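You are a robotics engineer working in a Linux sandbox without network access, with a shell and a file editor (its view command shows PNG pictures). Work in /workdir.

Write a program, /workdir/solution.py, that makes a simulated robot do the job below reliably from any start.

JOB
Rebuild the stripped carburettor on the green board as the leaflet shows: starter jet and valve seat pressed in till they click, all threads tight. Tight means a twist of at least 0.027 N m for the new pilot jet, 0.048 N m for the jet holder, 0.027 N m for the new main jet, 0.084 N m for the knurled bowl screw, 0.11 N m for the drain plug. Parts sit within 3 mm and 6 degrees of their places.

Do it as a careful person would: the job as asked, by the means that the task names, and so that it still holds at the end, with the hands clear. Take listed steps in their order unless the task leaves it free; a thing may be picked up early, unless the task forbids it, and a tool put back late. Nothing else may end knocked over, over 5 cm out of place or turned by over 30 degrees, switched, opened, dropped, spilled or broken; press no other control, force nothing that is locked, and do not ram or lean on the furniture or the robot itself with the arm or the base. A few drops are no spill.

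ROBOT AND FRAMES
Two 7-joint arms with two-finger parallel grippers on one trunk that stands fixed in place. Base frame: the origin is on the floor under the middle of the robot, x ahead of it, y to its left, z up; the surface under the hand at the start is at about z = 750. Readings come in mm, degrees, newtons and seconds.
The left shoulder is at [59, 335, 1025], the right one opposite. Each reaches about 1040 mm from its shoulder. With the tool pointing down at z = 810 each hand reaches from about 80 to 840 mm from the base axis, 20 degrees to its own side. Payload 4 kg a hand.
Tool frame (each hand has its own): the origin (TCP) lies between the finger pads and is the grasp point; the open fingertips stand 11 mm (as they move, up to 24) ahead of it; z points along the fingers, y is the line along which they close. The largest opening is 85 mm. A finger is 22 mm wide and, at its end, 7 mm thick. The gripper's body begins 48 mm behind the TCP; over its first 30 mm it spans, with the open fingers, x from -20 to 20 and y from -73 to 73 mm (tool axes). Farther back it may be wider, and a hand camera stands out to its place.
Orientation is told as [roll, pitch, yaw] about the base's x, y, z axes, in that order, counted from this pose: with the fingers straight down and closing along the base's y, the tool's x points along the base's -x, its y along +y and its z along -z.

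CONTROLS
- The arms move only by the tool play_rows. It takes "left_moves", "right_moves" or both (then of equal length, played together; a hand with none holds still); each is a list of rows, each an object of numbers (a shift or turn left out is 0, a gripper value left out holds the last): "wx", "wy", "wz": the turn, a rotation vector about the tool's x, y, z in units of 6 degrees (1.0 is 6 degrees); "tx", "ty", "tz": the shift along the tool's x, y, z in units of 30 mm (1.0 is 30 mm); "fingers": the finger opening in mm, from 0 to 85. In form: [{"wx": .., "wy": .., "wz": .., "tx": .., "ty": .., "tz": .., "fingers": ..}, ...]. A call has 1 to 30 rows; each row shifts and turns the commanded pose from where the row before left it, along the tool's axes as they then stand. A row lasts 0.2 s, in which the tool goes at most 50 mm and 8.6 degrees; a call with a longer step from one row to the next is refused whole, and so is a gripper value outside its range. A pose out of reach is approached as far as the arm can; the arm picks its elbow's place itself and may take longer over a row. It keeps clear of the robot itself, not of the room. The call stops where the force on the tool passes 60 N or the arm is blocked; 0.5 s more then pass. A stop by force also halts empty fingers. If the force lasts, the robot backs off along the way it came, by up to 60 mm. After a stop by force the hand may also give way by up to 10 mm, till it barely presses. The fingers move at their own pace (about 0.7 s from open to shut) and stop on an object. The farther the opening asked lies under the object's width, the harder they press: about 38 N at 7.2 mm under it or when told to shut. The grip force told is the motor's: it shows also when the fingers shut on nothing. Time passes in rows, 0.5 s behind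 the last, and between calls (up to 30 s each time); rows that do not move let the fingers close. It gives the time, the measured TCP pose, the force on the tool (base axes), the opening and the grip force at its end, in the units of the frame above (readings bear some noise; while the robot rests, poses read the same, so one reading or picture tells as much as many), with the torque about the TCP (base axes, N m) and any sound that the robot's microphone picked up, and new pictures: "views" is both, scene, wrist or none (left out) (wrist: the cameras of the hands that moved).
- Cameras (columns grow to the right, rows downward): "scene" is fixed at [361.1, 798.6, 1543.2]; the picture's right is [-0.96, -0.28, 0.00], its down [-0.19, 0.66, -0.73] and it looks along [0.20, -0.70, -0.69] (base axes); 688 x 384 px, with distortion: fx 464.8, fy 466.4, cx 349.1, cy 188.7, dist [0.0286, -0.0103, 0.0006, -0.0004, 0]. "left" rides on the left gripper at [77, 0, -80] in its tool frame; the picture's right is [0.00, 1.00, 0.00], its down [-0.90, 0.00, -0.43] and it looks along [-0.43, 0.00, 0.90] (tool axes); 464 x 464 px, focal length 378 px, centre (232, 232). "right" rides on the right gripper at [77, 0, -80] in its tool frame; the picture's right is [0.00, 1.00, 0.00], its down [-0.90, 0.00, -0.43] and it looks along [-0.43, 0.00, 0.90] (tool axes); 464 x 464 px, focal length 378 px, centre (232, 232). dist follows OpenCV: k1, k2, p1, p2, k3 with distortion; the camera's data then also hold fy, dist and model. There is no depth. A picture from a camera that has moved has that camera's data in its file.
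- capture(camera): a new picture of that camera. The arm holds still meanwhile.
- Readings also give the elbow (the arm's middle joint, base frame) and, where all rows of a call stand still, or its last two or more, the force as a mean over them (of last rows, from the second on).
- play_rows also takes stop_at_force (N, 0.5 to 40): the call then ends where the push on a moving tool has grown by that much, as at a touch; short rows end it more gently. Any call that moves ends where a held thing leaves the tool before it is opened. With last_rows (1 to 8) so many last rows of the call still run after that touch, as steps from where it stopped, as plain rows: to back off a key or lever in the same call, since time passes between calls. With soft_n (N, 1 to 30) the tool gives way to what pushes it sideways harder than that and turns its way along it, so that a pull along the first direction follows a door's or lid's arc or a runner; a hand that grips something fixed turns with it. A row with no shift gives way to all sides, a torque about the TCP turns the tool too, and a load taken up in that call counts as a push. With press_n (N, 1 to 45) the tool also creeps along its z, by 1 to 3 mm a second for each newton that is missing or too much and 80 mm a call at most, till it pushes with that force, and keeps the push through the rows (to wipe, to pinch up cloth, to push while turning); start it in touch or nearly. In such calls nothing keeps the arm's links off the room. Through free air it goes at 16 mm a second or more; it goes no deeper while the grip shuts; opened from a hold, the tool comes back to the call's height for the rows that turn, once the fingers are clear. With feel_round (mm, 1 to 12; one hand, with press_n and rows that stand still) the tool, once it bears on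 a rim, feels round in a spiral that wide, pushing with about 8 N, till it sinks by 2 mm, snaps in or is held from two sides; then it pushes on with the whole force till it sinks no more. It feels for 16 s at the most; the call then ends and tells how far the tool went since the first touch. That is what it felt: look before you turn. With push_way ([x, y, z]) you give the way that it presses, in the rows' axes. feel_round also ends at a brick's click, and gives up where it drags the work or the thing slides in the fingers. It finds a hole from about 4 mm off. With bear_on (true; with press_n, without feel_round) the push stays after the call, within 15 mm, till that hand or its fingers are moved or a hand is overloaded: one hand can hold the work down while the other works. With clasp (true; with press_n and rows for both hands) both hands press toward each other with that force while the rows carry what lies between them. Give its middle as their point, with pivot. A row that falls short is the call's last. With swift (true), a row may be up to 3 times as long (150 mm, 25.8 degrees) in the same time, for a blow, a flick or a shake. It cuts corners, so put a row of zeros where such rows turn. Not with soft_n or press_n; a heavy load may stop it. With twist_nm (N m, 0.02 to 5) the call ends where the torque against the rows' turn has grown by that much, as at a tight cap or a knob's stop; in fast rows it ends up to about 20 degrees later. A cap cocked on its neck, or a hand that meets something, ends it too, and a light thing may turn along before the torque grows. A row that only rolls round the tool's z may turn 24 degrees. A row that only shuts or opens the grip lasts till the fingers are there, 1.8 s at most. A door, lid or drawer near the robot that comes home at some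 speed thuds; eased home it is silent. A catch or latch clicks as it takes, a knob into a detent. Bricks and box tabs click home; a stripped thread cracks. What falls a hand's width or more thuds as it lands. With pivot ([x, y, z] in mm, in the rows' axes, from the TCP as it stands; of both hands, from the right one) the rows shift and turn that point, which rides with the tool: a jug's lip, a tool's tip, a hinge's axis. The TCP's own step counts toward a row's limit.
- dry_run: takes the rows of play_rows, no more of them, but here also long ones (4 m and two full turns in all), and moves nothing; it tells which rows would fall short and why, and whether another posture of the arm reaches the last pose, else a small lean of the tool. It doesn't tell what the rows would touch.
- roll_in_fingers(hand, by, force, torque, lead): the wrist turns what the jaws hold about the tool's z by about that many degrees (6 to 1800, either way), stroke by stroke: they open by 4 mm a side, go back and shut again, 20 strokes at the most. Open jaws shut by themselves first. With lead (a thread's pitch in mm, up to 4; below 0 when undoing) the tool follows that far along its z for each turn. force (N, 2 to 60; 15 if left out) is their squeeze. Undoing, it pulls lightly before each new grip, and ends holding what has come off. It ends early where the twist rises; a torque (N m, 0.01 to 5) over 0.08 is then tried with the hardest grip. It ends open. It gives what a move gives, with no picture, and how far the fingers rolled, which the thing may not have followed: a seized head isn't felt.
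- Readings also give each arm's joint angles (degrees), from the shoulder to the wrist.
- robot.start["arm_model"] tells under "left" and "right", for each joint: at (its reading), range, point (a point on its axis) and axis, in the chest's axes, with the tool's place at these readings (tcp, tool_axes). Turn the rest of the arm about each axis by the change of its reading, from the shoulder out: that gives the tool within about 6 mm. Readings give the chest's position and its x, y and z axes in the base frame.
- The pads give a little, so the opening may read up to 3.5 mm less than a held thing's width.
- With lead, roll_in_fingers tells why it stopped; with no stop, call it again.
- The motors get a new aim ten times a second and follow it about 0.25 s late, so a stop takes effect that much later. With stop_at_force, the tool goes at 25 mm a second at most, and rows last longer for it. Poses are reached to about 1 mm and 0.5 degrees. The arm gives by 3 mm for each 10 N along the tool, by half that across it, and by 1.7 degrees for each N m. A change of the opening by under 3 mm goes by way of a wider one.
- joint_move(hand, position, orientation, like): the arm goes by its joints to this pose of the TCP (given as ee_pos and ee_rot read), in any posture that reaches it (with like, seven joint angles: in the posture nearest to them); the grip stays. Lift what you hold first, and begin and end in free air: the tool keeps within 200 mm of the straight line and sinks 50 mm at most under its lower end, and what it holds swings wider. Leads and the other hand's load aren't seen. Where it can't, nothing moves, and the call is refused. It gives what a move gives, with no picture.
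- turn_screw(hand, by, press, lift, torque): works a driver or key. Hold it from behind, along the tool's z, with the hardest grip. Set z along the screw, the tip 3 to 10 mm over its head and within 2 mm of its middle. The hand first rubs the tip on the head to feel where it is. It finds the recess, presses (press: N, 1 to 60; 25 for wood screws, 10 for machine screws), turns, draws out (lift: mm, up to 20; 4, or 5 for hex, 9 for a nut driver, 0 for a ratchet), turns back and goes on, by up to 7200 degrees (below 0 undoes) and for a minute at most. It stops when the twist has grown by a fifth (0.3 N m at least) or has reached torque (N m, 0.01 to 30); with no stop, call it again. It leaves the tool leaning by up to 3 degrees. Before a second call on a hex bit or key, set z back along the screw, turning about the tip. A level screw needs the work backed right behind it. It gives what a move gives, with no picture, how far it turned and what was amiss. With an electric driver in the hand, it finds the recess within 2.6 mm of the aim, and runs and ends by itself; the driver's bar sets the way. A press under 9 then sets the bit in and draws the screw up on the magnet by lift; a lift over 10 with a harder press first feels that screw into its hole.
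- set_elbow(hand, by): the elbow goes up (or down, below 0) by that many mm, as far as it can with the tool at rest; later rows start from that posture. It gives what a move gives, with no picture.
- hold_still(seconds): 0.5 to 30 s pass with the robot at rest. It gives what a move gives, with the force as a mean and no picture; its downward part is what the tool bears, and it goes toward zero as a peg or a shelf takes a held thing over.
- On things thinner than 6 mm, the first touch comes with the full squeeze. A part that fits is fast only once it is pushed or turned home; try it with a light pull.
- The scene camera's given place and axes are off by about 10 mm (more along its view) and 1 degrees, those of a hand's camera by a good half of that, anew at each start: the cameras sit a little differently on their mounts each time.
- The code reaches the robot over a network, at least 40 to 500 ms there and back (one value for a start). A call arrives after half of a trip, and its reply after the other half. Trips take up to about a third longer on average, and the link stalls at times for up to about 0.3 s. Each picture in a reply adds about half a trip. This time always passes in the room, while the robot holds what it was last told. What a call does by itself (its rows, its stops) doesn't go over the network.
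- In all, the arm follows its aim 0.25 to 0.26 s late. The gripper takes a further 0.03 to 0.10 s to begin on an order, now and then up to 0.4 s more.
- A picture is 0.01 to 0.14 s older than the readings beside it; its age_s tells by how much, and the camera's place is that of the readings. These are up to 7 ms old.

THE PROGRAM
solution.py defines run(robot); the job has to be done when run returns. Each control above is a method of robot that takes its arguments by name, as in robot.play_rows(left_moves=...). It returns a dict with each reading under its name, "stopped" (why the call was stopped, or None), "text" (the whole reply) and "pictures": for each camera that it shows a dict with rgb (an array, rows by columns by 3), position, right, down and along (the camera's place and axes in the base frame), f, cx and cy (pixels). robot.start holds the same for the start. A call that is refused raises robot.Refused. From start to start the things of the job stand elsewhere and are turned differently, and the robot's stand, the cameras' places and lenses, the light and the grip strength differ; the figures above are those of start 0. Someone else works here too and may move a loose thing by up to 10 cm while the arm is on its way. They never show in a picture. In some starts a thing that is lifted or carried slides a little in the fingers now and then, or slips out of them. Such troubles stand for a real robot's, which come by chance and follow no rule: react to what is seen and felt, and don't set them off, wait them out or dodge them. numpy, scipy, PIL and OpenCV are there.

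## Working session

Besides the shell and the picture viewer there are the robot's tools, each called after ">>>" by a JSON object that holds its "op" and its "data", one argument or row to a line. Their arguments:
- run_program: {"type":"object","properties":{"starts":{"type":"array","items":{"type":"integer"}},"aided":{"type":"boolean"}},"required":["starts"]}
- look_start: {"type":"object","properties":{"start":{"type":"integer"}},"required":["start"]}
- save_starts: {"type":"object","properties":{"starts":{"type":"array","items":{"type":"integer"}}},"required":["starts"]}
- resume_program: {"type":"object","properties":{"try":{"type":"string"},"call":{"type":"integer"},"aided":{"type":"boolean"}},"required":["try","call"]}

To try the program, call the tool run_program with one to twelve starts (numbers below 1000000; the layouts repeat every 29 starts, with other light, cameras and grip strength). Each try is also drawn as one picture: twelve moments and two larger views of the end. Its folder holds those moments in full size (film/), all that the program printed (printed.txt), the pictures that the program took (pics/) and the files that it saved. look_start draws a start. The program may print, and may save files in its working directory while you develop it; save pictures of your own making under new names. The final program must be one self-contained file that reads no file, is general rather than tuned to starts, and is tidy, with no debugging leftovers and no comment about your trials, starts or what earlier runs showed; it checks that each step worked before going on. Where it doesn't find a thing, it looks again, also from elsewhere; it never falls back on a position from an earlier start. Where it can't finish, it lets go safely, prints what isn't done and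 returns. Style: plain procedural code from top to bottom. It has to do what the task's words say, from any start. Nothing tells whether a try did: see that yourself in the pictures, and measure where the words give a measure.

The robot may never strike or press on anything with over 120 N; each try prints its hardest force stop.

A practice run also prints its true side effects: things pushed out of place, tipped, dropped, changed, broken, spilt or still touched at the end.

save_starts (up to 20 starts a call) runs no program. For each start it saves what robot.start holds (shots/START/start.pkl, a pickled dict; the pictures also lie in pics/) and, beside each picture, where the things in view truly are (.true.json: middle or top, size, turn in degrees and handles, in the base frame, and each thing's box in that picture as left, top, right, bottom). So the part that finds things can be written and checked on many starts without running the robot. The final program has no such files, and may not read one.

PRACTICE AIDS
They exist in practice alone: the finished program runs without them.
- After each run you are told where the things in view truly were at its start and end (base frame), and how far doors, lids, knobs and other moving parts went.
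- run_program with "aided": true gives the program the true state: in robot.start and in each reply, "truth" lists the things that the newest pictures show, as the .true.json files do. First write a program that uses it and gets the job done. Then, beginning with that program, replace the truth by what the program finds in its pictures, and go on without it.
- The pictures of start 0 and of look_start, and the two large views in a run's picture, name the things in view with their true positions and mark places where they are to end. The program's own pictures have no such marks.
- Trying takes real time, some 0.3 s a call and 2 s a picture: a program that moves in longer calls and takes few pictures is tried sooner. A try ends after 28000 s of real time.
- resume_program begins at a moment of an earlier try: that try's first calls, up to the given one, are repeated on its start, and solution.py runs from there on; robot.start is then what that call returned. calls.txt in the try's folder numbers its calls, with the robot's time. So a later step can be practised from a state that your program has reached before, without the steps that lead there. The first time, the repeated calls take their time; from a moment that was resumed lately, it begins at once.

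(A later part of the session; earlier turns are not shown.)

View /workdir/v/a.png

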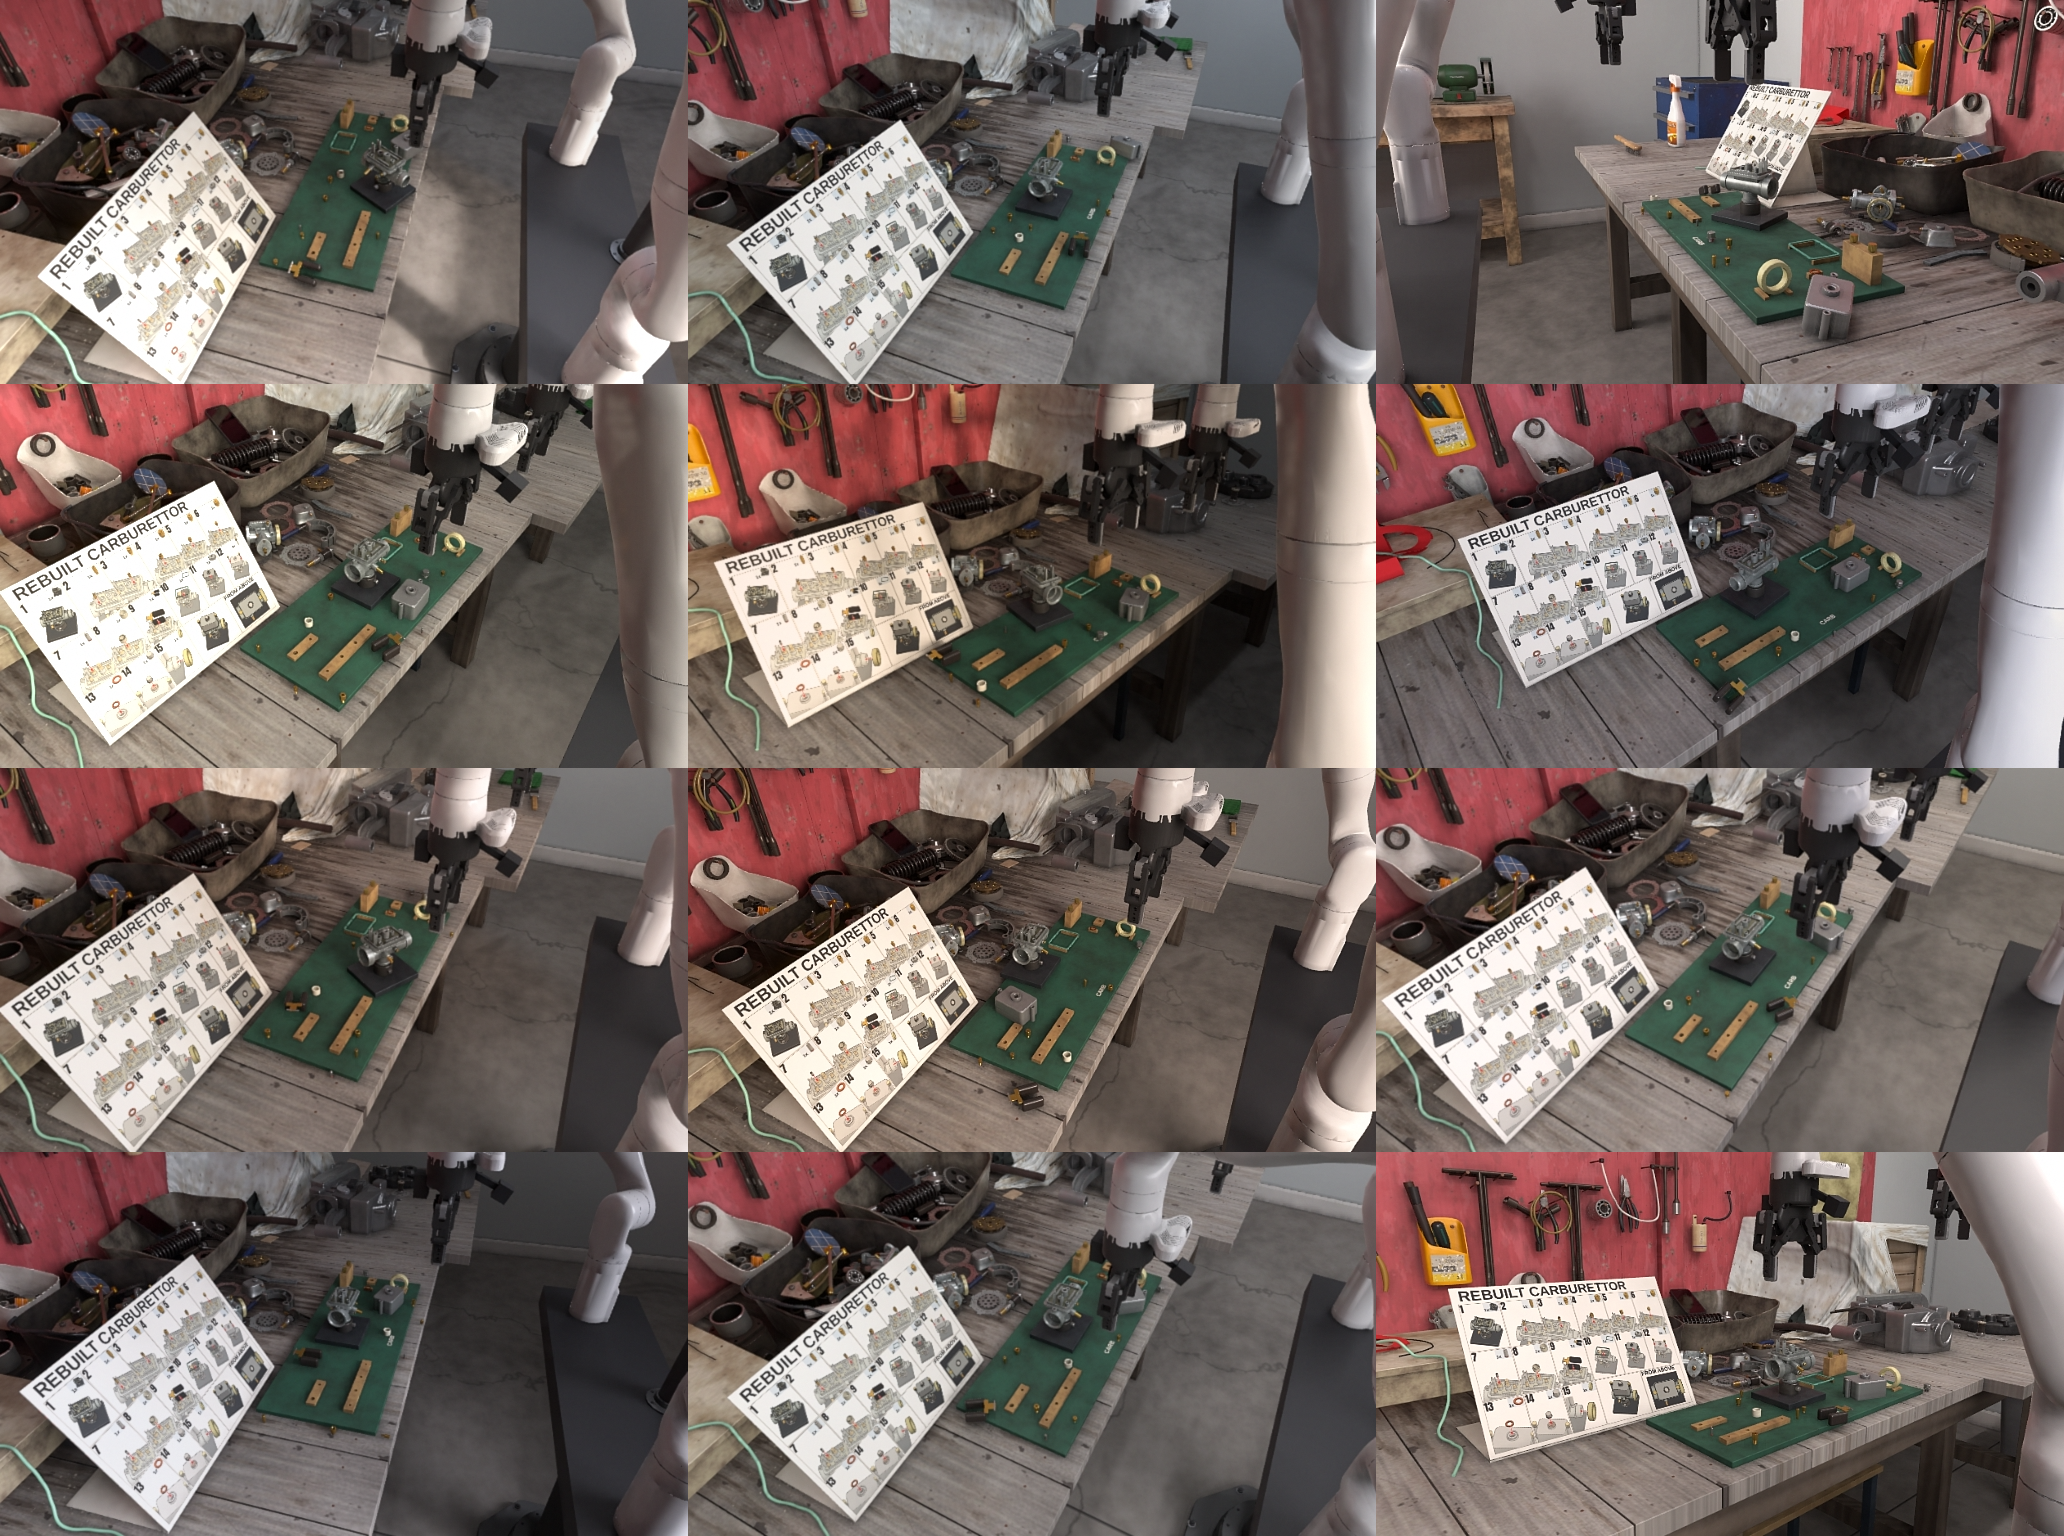

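View /workdir/v/b.png

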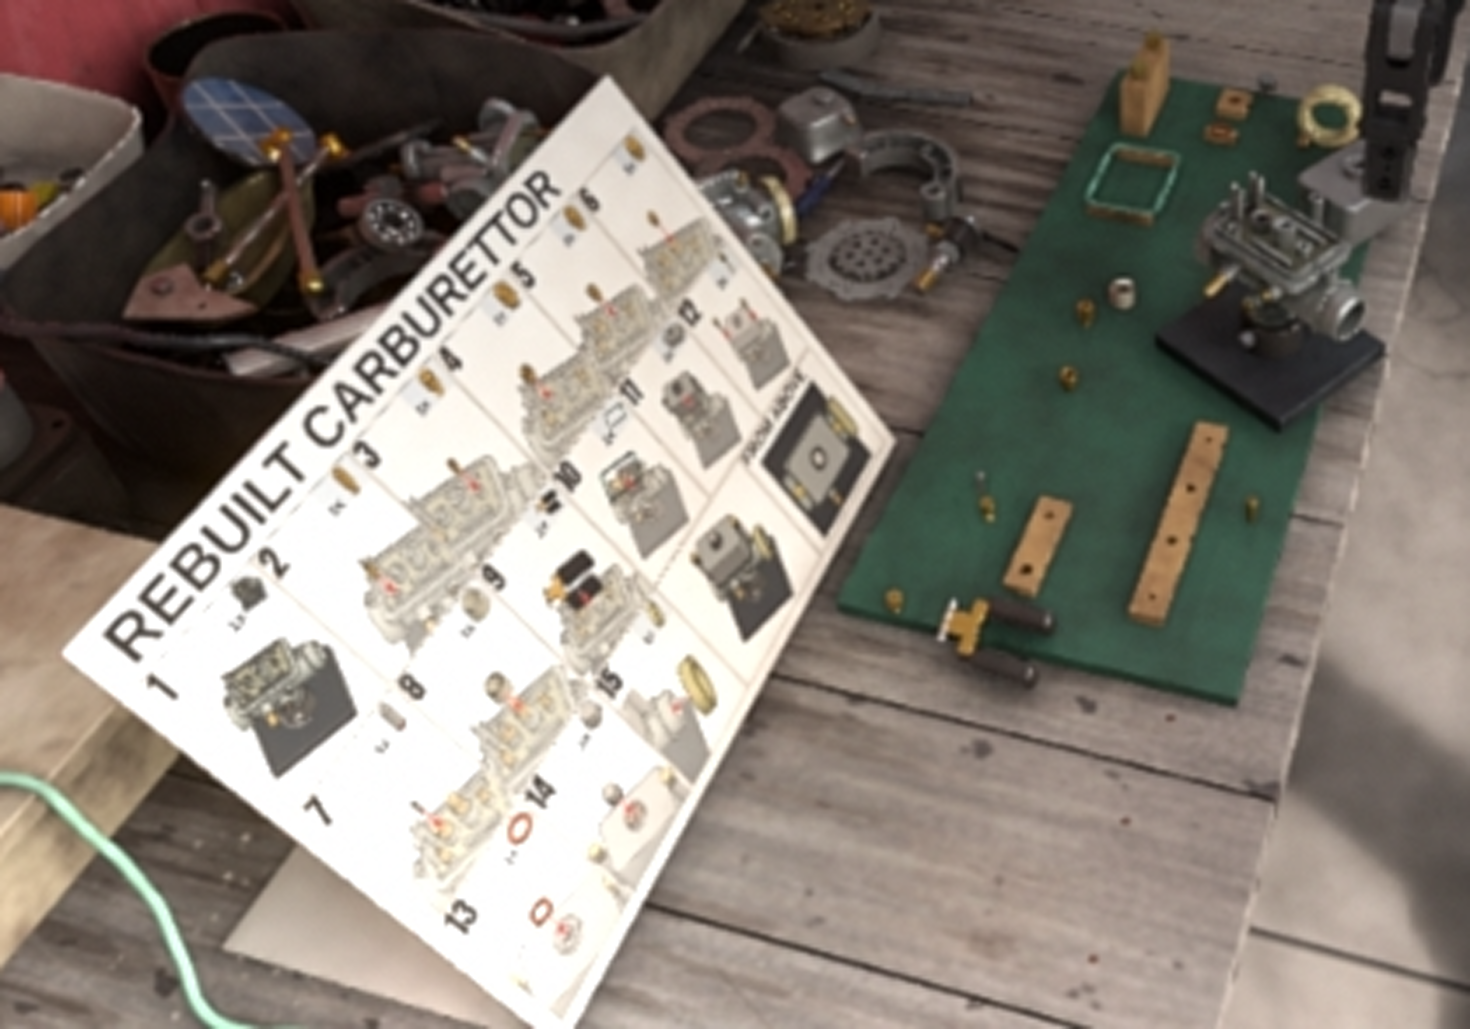

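```bash
cd /workdir; cat > tools/geo.py <<'E'
import numpy as np, json, pickle, cv2
def ray(p,u,v):
    fy=p.get('fy',p['f'])
    if 'dist' in p:
        K=np.array([[p['f'],0,p['cx']],[0,fy,p['cy']],[0,0,1]])
        x,y=cv2.undistortPoints(np.array([[[u,v]]],float),K,np.array(p['dist'],float))[0,0]
    else: x,y=(u-p['cx'])/p['f'],(v-p['cy'])/fy
    return np.array(p['along'])+x*np.array(p['right'])+y*np.array(p['down'])
def onz(p,u,v,z):
    d=ray(p,u,v); o=np.array(p['position']); return o+d*(z-o[2])/d[2]
def proj(p,P):
    P=np.atleast_2d(P)-np.array(p['position'])
    z=P@np.array(p['along']); return np.stack([p['cx']+p['f']*(P@np.array(p['right']))/z,p['cy']+p.get('fy',p['f'])*(P@np.array(p['down']))/z],-1)
E
python3 - <<'E'
import sys; sys.path.insert(0,'/workdir/tools')
from geo import *
p=json.load(open('/workdir/shots/0/pics/000_scene.json'))
br=onz(p,275.7,215.7,750); bl=onz(p,183,384,750); print(br,bl)
for (u,v),b in (((193.7,111.4),br),((38,276.3),bl)):
    d=ray(p,u,v);o=np.array(p['position']); t=(b[1]-o[1])/d[1]; print(o+t*d)
E
```

```text
[737.15457753 126.27010665 750.        ] [734.31765717 536.459373   750.        ]
[ 884.63729061  126.27010665 1011.1827834 ]
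[899.42660469 536.459373   993.64260315]
```

```bash
cd /workdir; cat > tools/lib0.py <<'E'
import numpy as np, cv2, pickle, time
from scipy.spatial.transform import Rotation as Rot
R0=np.diag([-1.,1.,-1.])
def rot_of(rpy): return Rot.from_euler('xyz',rpy,degrees=True).as_matrix()@R0
def rpy_of(R): return Rot.from_matrix(R@R0).as_euler('xyz',degrees=True)
CAM=np.array([77.,0,-80])
class S: pass
def pose(h): return np.array(S.r[h+'_ee_pos'],float), rot_of(S.r[h+'_ee_rot'])
def rows_to(p,R,p1,R1,step=45,turn=8,fingers=None):
    rv=Rot.from_matrix(R.T@R1).as_rotvec()
    n=max(1,int(np.ceil(np.linalg.norm(p1-p)/step)),int(np.ceil(np.degrees(np.linalg.norm(rv))/turn)))
    rows=[]
    for i in range(n):
        Ri=R@Rot.from_rotvec(rv*i/n).as_matrix()
        t=Ri.T@(p1-p)/n/30; w=np.degrees(rv)/n/6
        r=dict(tx=t[0],ty=t[1],tz=t[2],wx=w[0],wy=w[1],wz=w[2])
        r={k:float(v) for k,v in r.items()}
        if fingers is not None: r['fingers']=float(fingers)
        rows.append(r)
    return rows
def play(h,rows,**kw):
    for i in range(0,len(rows),30):
        S.r=S.robot.play_rows(**{h+'_moves':rows[i:i+30]},**kw)
        if S.r['stopped']: print('stopped',S.r['stopped']); break
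    return S.r
def goto(h,p1,R1=None,step=45,turn=8,fingers=None,**kw):
    p,R=pose(h)
    if R1 is None: R1=R
    return play(h,rows_to(p,R,np.array(p1,float),R1,step,turn,fingers),**kw)
def shot(h):
    S.r0=S.robot.capture(camera=h)
    return S.r0['pictures'][h]
E
cat tools/lib0.py > solution.py; cat >> solution.py <<'E'
def run(robot):
    S.robot=robot; S.r=robot.start
    R=rot_of([0,-34.6,0]); n=np.array([-.866,0,.5]); up=np.array([.5,0,.866])
    pics=[]
    def at(y,s,d):
        c=np.array([737,y,750.])+s*up+d*n
        r=goto('left',c-R@CAM,R)
        print(c-R@CAM,r['left_ee_pos'],r['left_ee_rot'],r['t'])
        pics.append(shot('left'))
    at(325,170,380)
    for s in (235,150,65):
        ys=[490,420,360,290,220,160]
        for y in (ys if s!=150 else ys[::-1]):
            at(y,s-15,150)
    print(S.r0['text']); print(S.r0.keys())
    pickle.dump(pics,open('leaf.pkl','wb'))
E
```

```text
(no output)
```

>>> {"op": "run_program", "data": {
  "starts": [0],
  "aided": true
}}

```text
start 0: the program ran to its end; ended at 31 s after 38 calls; force stops 0; side effects: none; picture: runs/004_start0/film.png
truly, at the start (base frame, mm): stripped carburettor body middle [508.0, -23.0, 830.0], turned 150.0 degrees; twin float middle [610.0, 263.0, 769.0], turned 177.0 degrees; jet baffle middle [626.0, -50.0, 768.0], turned -175.0 degrees; bowl gasket middle [655.0, -180.0, 772.0], turned -90.0 degrees; washed float bowl middle [484.0, -199.0, 786.0], turned 60.0 degrees; copper washer middle [605.0, -262.0, 772.0], turned -90.0 degrees; intake collar middle [521.0, -285.0, 787.0], turned 180.0 degrees; new pilot jet middle [648.0, 173.0, 769.0], turned 62.0 degrees; starter jet middle [488.0, 129.0, 772.0], turned 110.0 degrees; float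 valve seat middle [635.0, 47.0, 769.0], turned 62.0 degrees; jet holder middle [643.0, -18.0, 771.0], turned -62.0 degrees; new main jet middle [677.0, 255.0, 768.0], turned 114.0 degrees; drain plug middle [583.0, -335.0, 771.0], turned -56.0 degrees; knurled bowl screw middle [675.0, -262.0, 793.0], turned -90.0 degrees; knurled bowl screw middle [675.0, -307.0, 793.0], turned -90.0 degrees; green job board middle [590.0, -40.0, 780.0], turned -90.0 degrees
truly, at the end (base frame, mm): stripped carburettor body middle [508.0, -23.0, 830.0], turned 150.0 degrees; twin float middle [610.0, 263.0, 769.0], turned 177.0 degrees; jet baffle middle [626.0, -50.0, 768.0], turned -175.0 degrees; bowl gasket middle [655.0, -180.0, 772.0], turned -90.0 degrees; washed float bowl middle [484.0, -199.0, 786.0], turned 60.0 degrees; copper washer middle [605.0, -262.0, 772.0], turned -90.0 degrees; intake collar middle [521.0, -285.0, 787.0], turned 180.0 degrees; starter jet middle [488.0, 129.0, 772.0], turned 110.0 degrees; float valve seat middle [635.0, 47.0, 769.0], turned 62.0 degrees; jet holder middle [643.0, -18.0, 771.0], turned -62.0 degrees; new main jet middle [677.0, 255.0, 768.0], turned 114.0 degrees; drain plug middle [583.0, -335.0, 771.0], turned -56.0 degrees; knurled bowl screw middle [675.0, -262.0, 793.0], turned -90.0 degrees; knurled bowl screw middle [675.0, -307.0, 793.0], turned -90.0 degrees; carburettor leaflet middle [830.0, 330.0, 883.0], turned -90.0 degrees; worn clutch plate middle [916.0, 16.0, 751.0], turned -21.0 degrees
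[ 601.72899998  325.         1065.09305889] [602.2, 325.7, 1064.8] [0.0, -34.6, 0.0] 1.9
[825.90899998 490.         993.39305889] [824.9, 489.3, 993.4] [0.0, -34.5, 0.0] 4.4
[825.90899998 420.         993.39305889] [825.3, 420.4, 994.4] [0.3, -34.7, 0.1] 5.7
[825.90899998 360.         993.39305889] [826.4, 360.2, 993.0] [0.1, -34.7, -0.3] 7.0
[825.90899998 290.         993.39305889] [826.9, 291.1, 993.5] [-0.3, -34.7, 0.2] 9.0
[825.90899998 220.         993.39305889] [822.7, 219.5, 994.0] [-0.3, -34.7, 0.2] 10.5
[825.90899998 160.         993.39305889] [827.5, 157.4, 992.8] [0.2, -34.4, -0.1] 12.6
[783.40899998 160.         919.78305889] [784.9, 160.6, 920.6] [0.2, -34.4, -0.1] 14.1
[783.40899998 220.         919.78305889] [781.9, 221.1, 920.8] [-0.5, -34.6, 0.0] 15.4
[783.40899998 290.         919.78305889] [785.0, 289.5, 918.9] [-0.1, -34.6, 0.1] 16.7
[783.40899998 360.         919.78305889] [783.6, 360.6, 922.6] [0.0, -34.6, 0.1] 17.9
[783.40899998 420.         919.78305889] [782.8, 419.8, 918.1] [0.1, -34.6, -0.1] 19.2
[783.40899998 490.         919.78305889] [782.9, 489.3, 919.3] [0.3, -34.7, -0.1] 21.3
[740.90899998 490.         846.17305889] [741.1, 491.7, 844.4] [0.3, -34.7, 0.0] 22.7
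[740.90899998 420.         846.17305889] [739.7, 422.4, 847.4] [-0.2, -34.8, 0.0] 24.0
[740.90899998 360.         846.17305889] [741.0, 359.2, 847.7] [-0.1, -34.6, 0.1] 26.1
[740.90899998 290.         846.17305889] [741.9, 288.3, 847.3] [0.1, -34.5, -0.2] 27.5
[740.90899998 220.         846.17305889] [741.0, 219.1, 844.9] [-0.1, -34.4, 0.2] 29.5
[740.90899998 160.         846.17305889] [740.4, 158.7, 844.8] [-0.1, -34.4, 0.2] 30.9
taken
dict_keys(['stopped', 'text', 'taken', 'truth', 'pictures'])
```

```bash
cd /workdir; ls runs/004_start0 runs/004_start0/*/ | head -80; cat runs/004_start0/calls.txt | head; python3 - <<'E'
import pickle,cv2,numpy as np
P=pickle.load(open('runs/004_start0/leaf.pkl','rb'))
ims=[cv2.rotate(p['rgb'][...,::-1].copy(),cv2.ROTATE_180) for p in P]
cv2.imwrite('v/a.png',cv2.resize(ims[0],None,fx=2.5,fy=2.5,interpolation=cv2.INTER_CUBIC))
cv2.imwrite('v/b.png',np.vstack([np.hstack(ims[1:4]),np.hstack(ims[4:7])]))
E
```

```text
runs/004_start0:
calls.txt
film
film.png
leaf.pkl
pics
printed.txt
solution.py

runs/004_start0/film/:
00_0s.png
01_6s.png
02_6s.png
03_13s.png
04_13s.png
05_18s.png
06_18s.png
07_24s.png
08_24s.png
09_30s.png
10_30s.png
11_31s.png

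runs/004_start0/pics/:
000_left.json
000_left.png
000_right.json
000_right.png
000_scene.json
000_scene.png
002_left.json
002_left.png
004_left.json
004_left.png
007_left.json
007_left.png
009_left.json
009_left.png
011_left.json
011_left.png
013_left.json
013_left.png
016_left.json
016_left.png
018_left.json
018_left.png
020_left.json
020_left.png
022_left.json
022_left.png
025_left.json
025_left.png
027_left.json
027_left.png
029_left.json
029_left.png
031_left.json
031_left.png
034_left.json
034_left.png
036_left.json
036_left.png
038_left.json
038_left.png
041_left.json
041_left.png
043_left.json
043_left.png
1 1.9 s play_rows
2 2.1 s capture
3 4.4 s play_rows
4 4.5 s capture
5 5.7 s play_rows
6 5.8 s capture
7 7.0 s play_rows
8 7.1 s capture
9 9.0 s play_rows
10 9.2 s capture
```

View /workdir/v/a.png

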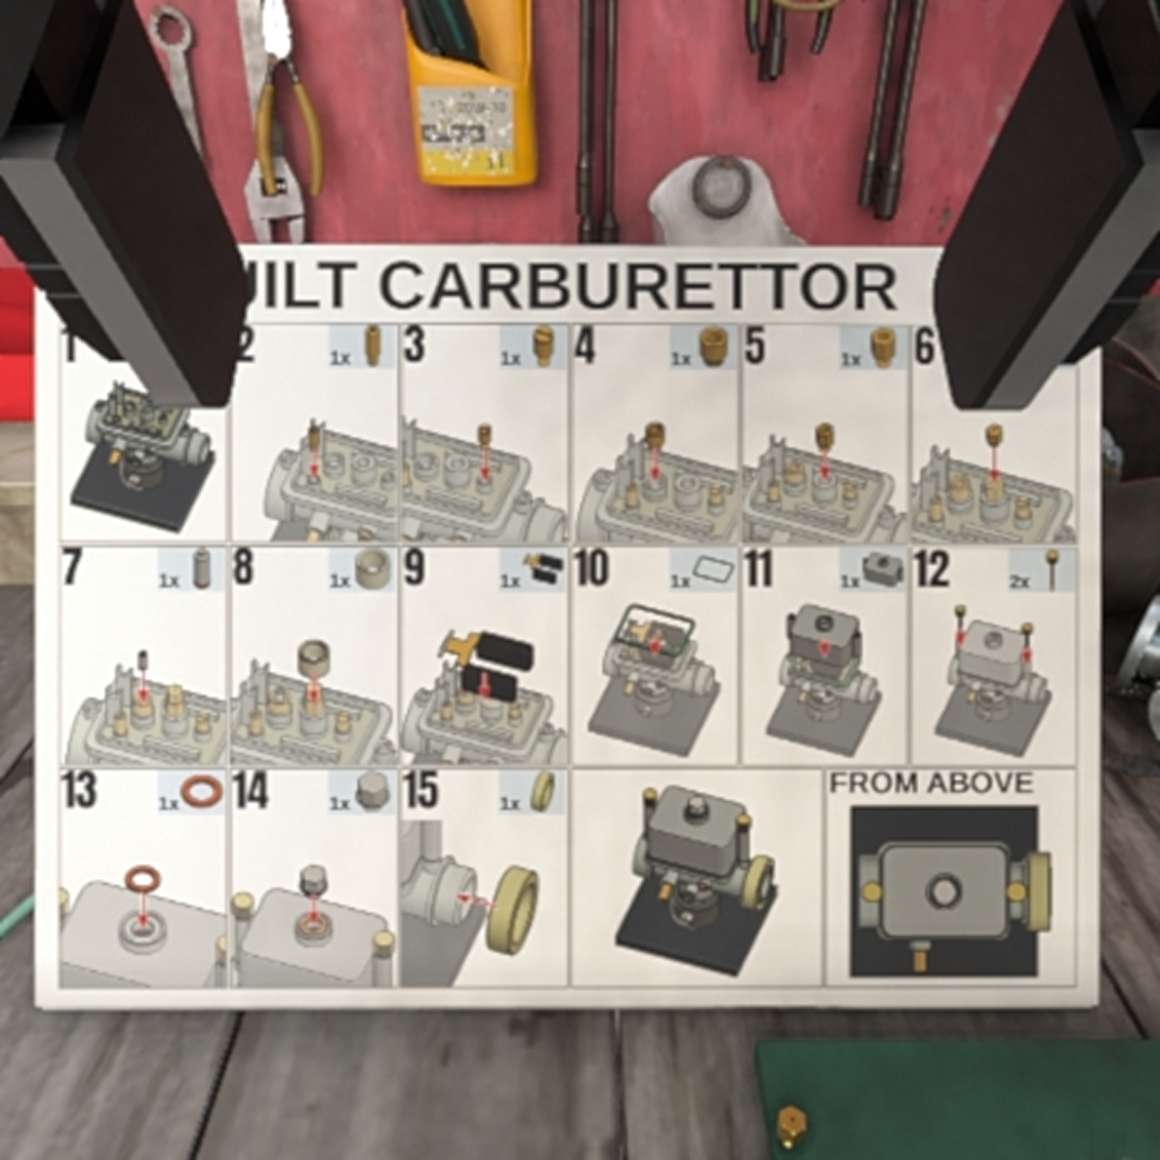

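View /workdir/v/b.png

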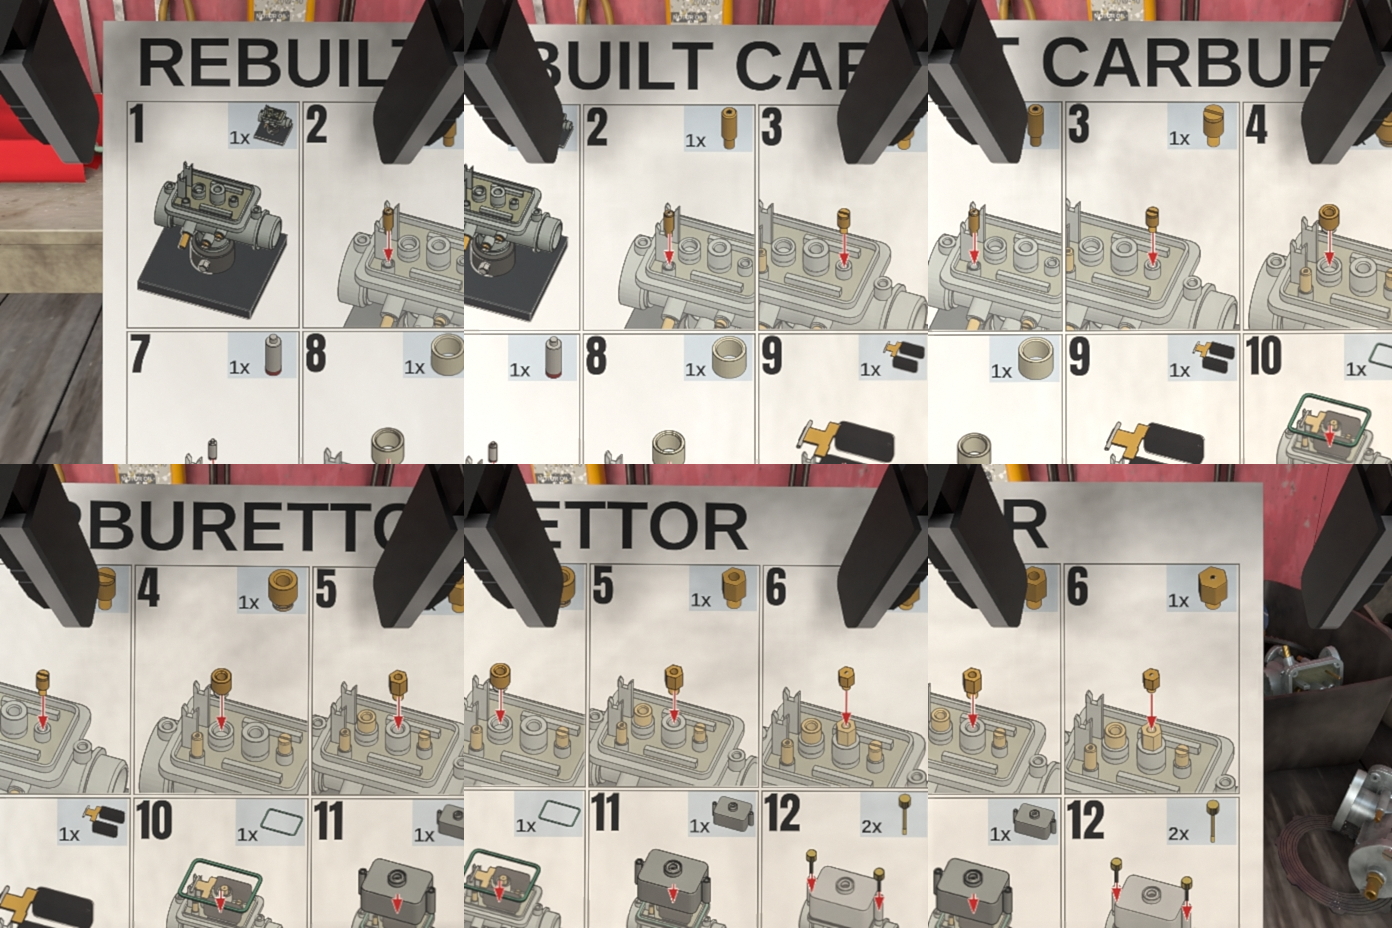

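```bash
cd /workdir; python3 - <<'E'
import pickle,cv2,numpy as np
P=pickle.load(open('runs/004_start0/leaf.pkl','rb'))
ims=[cv2.rotate(p['rgb'][...,::-1].copy(),cv2.ROTATE_180) for p in P]
def z(i): return cv2.resize(ims[i][90:350,105:355],None,fx=2.6,fy=2.6,interpolation=cv2.INTER_CUBIC)
cv2.imwrite('v/a.png',np.vstack([np.hstack([z(i) for i in (1,2,3)]),np.hstack([z(i) for i in (4,5,6)])]))
cv2.imwrite('v/b.png',np.vstack([np.hstack([z(i) for i in (12,11,10)]),np.hstack([z(i) for i in (9,8,7)])]))
cv2.imwrite('v/c.png',np.vstack([np.hstack([z(i) for i in (13,14,15)]),np.hstack([z(i) for i in (16,17,18)])]))
E
```

```text
(no output)
```

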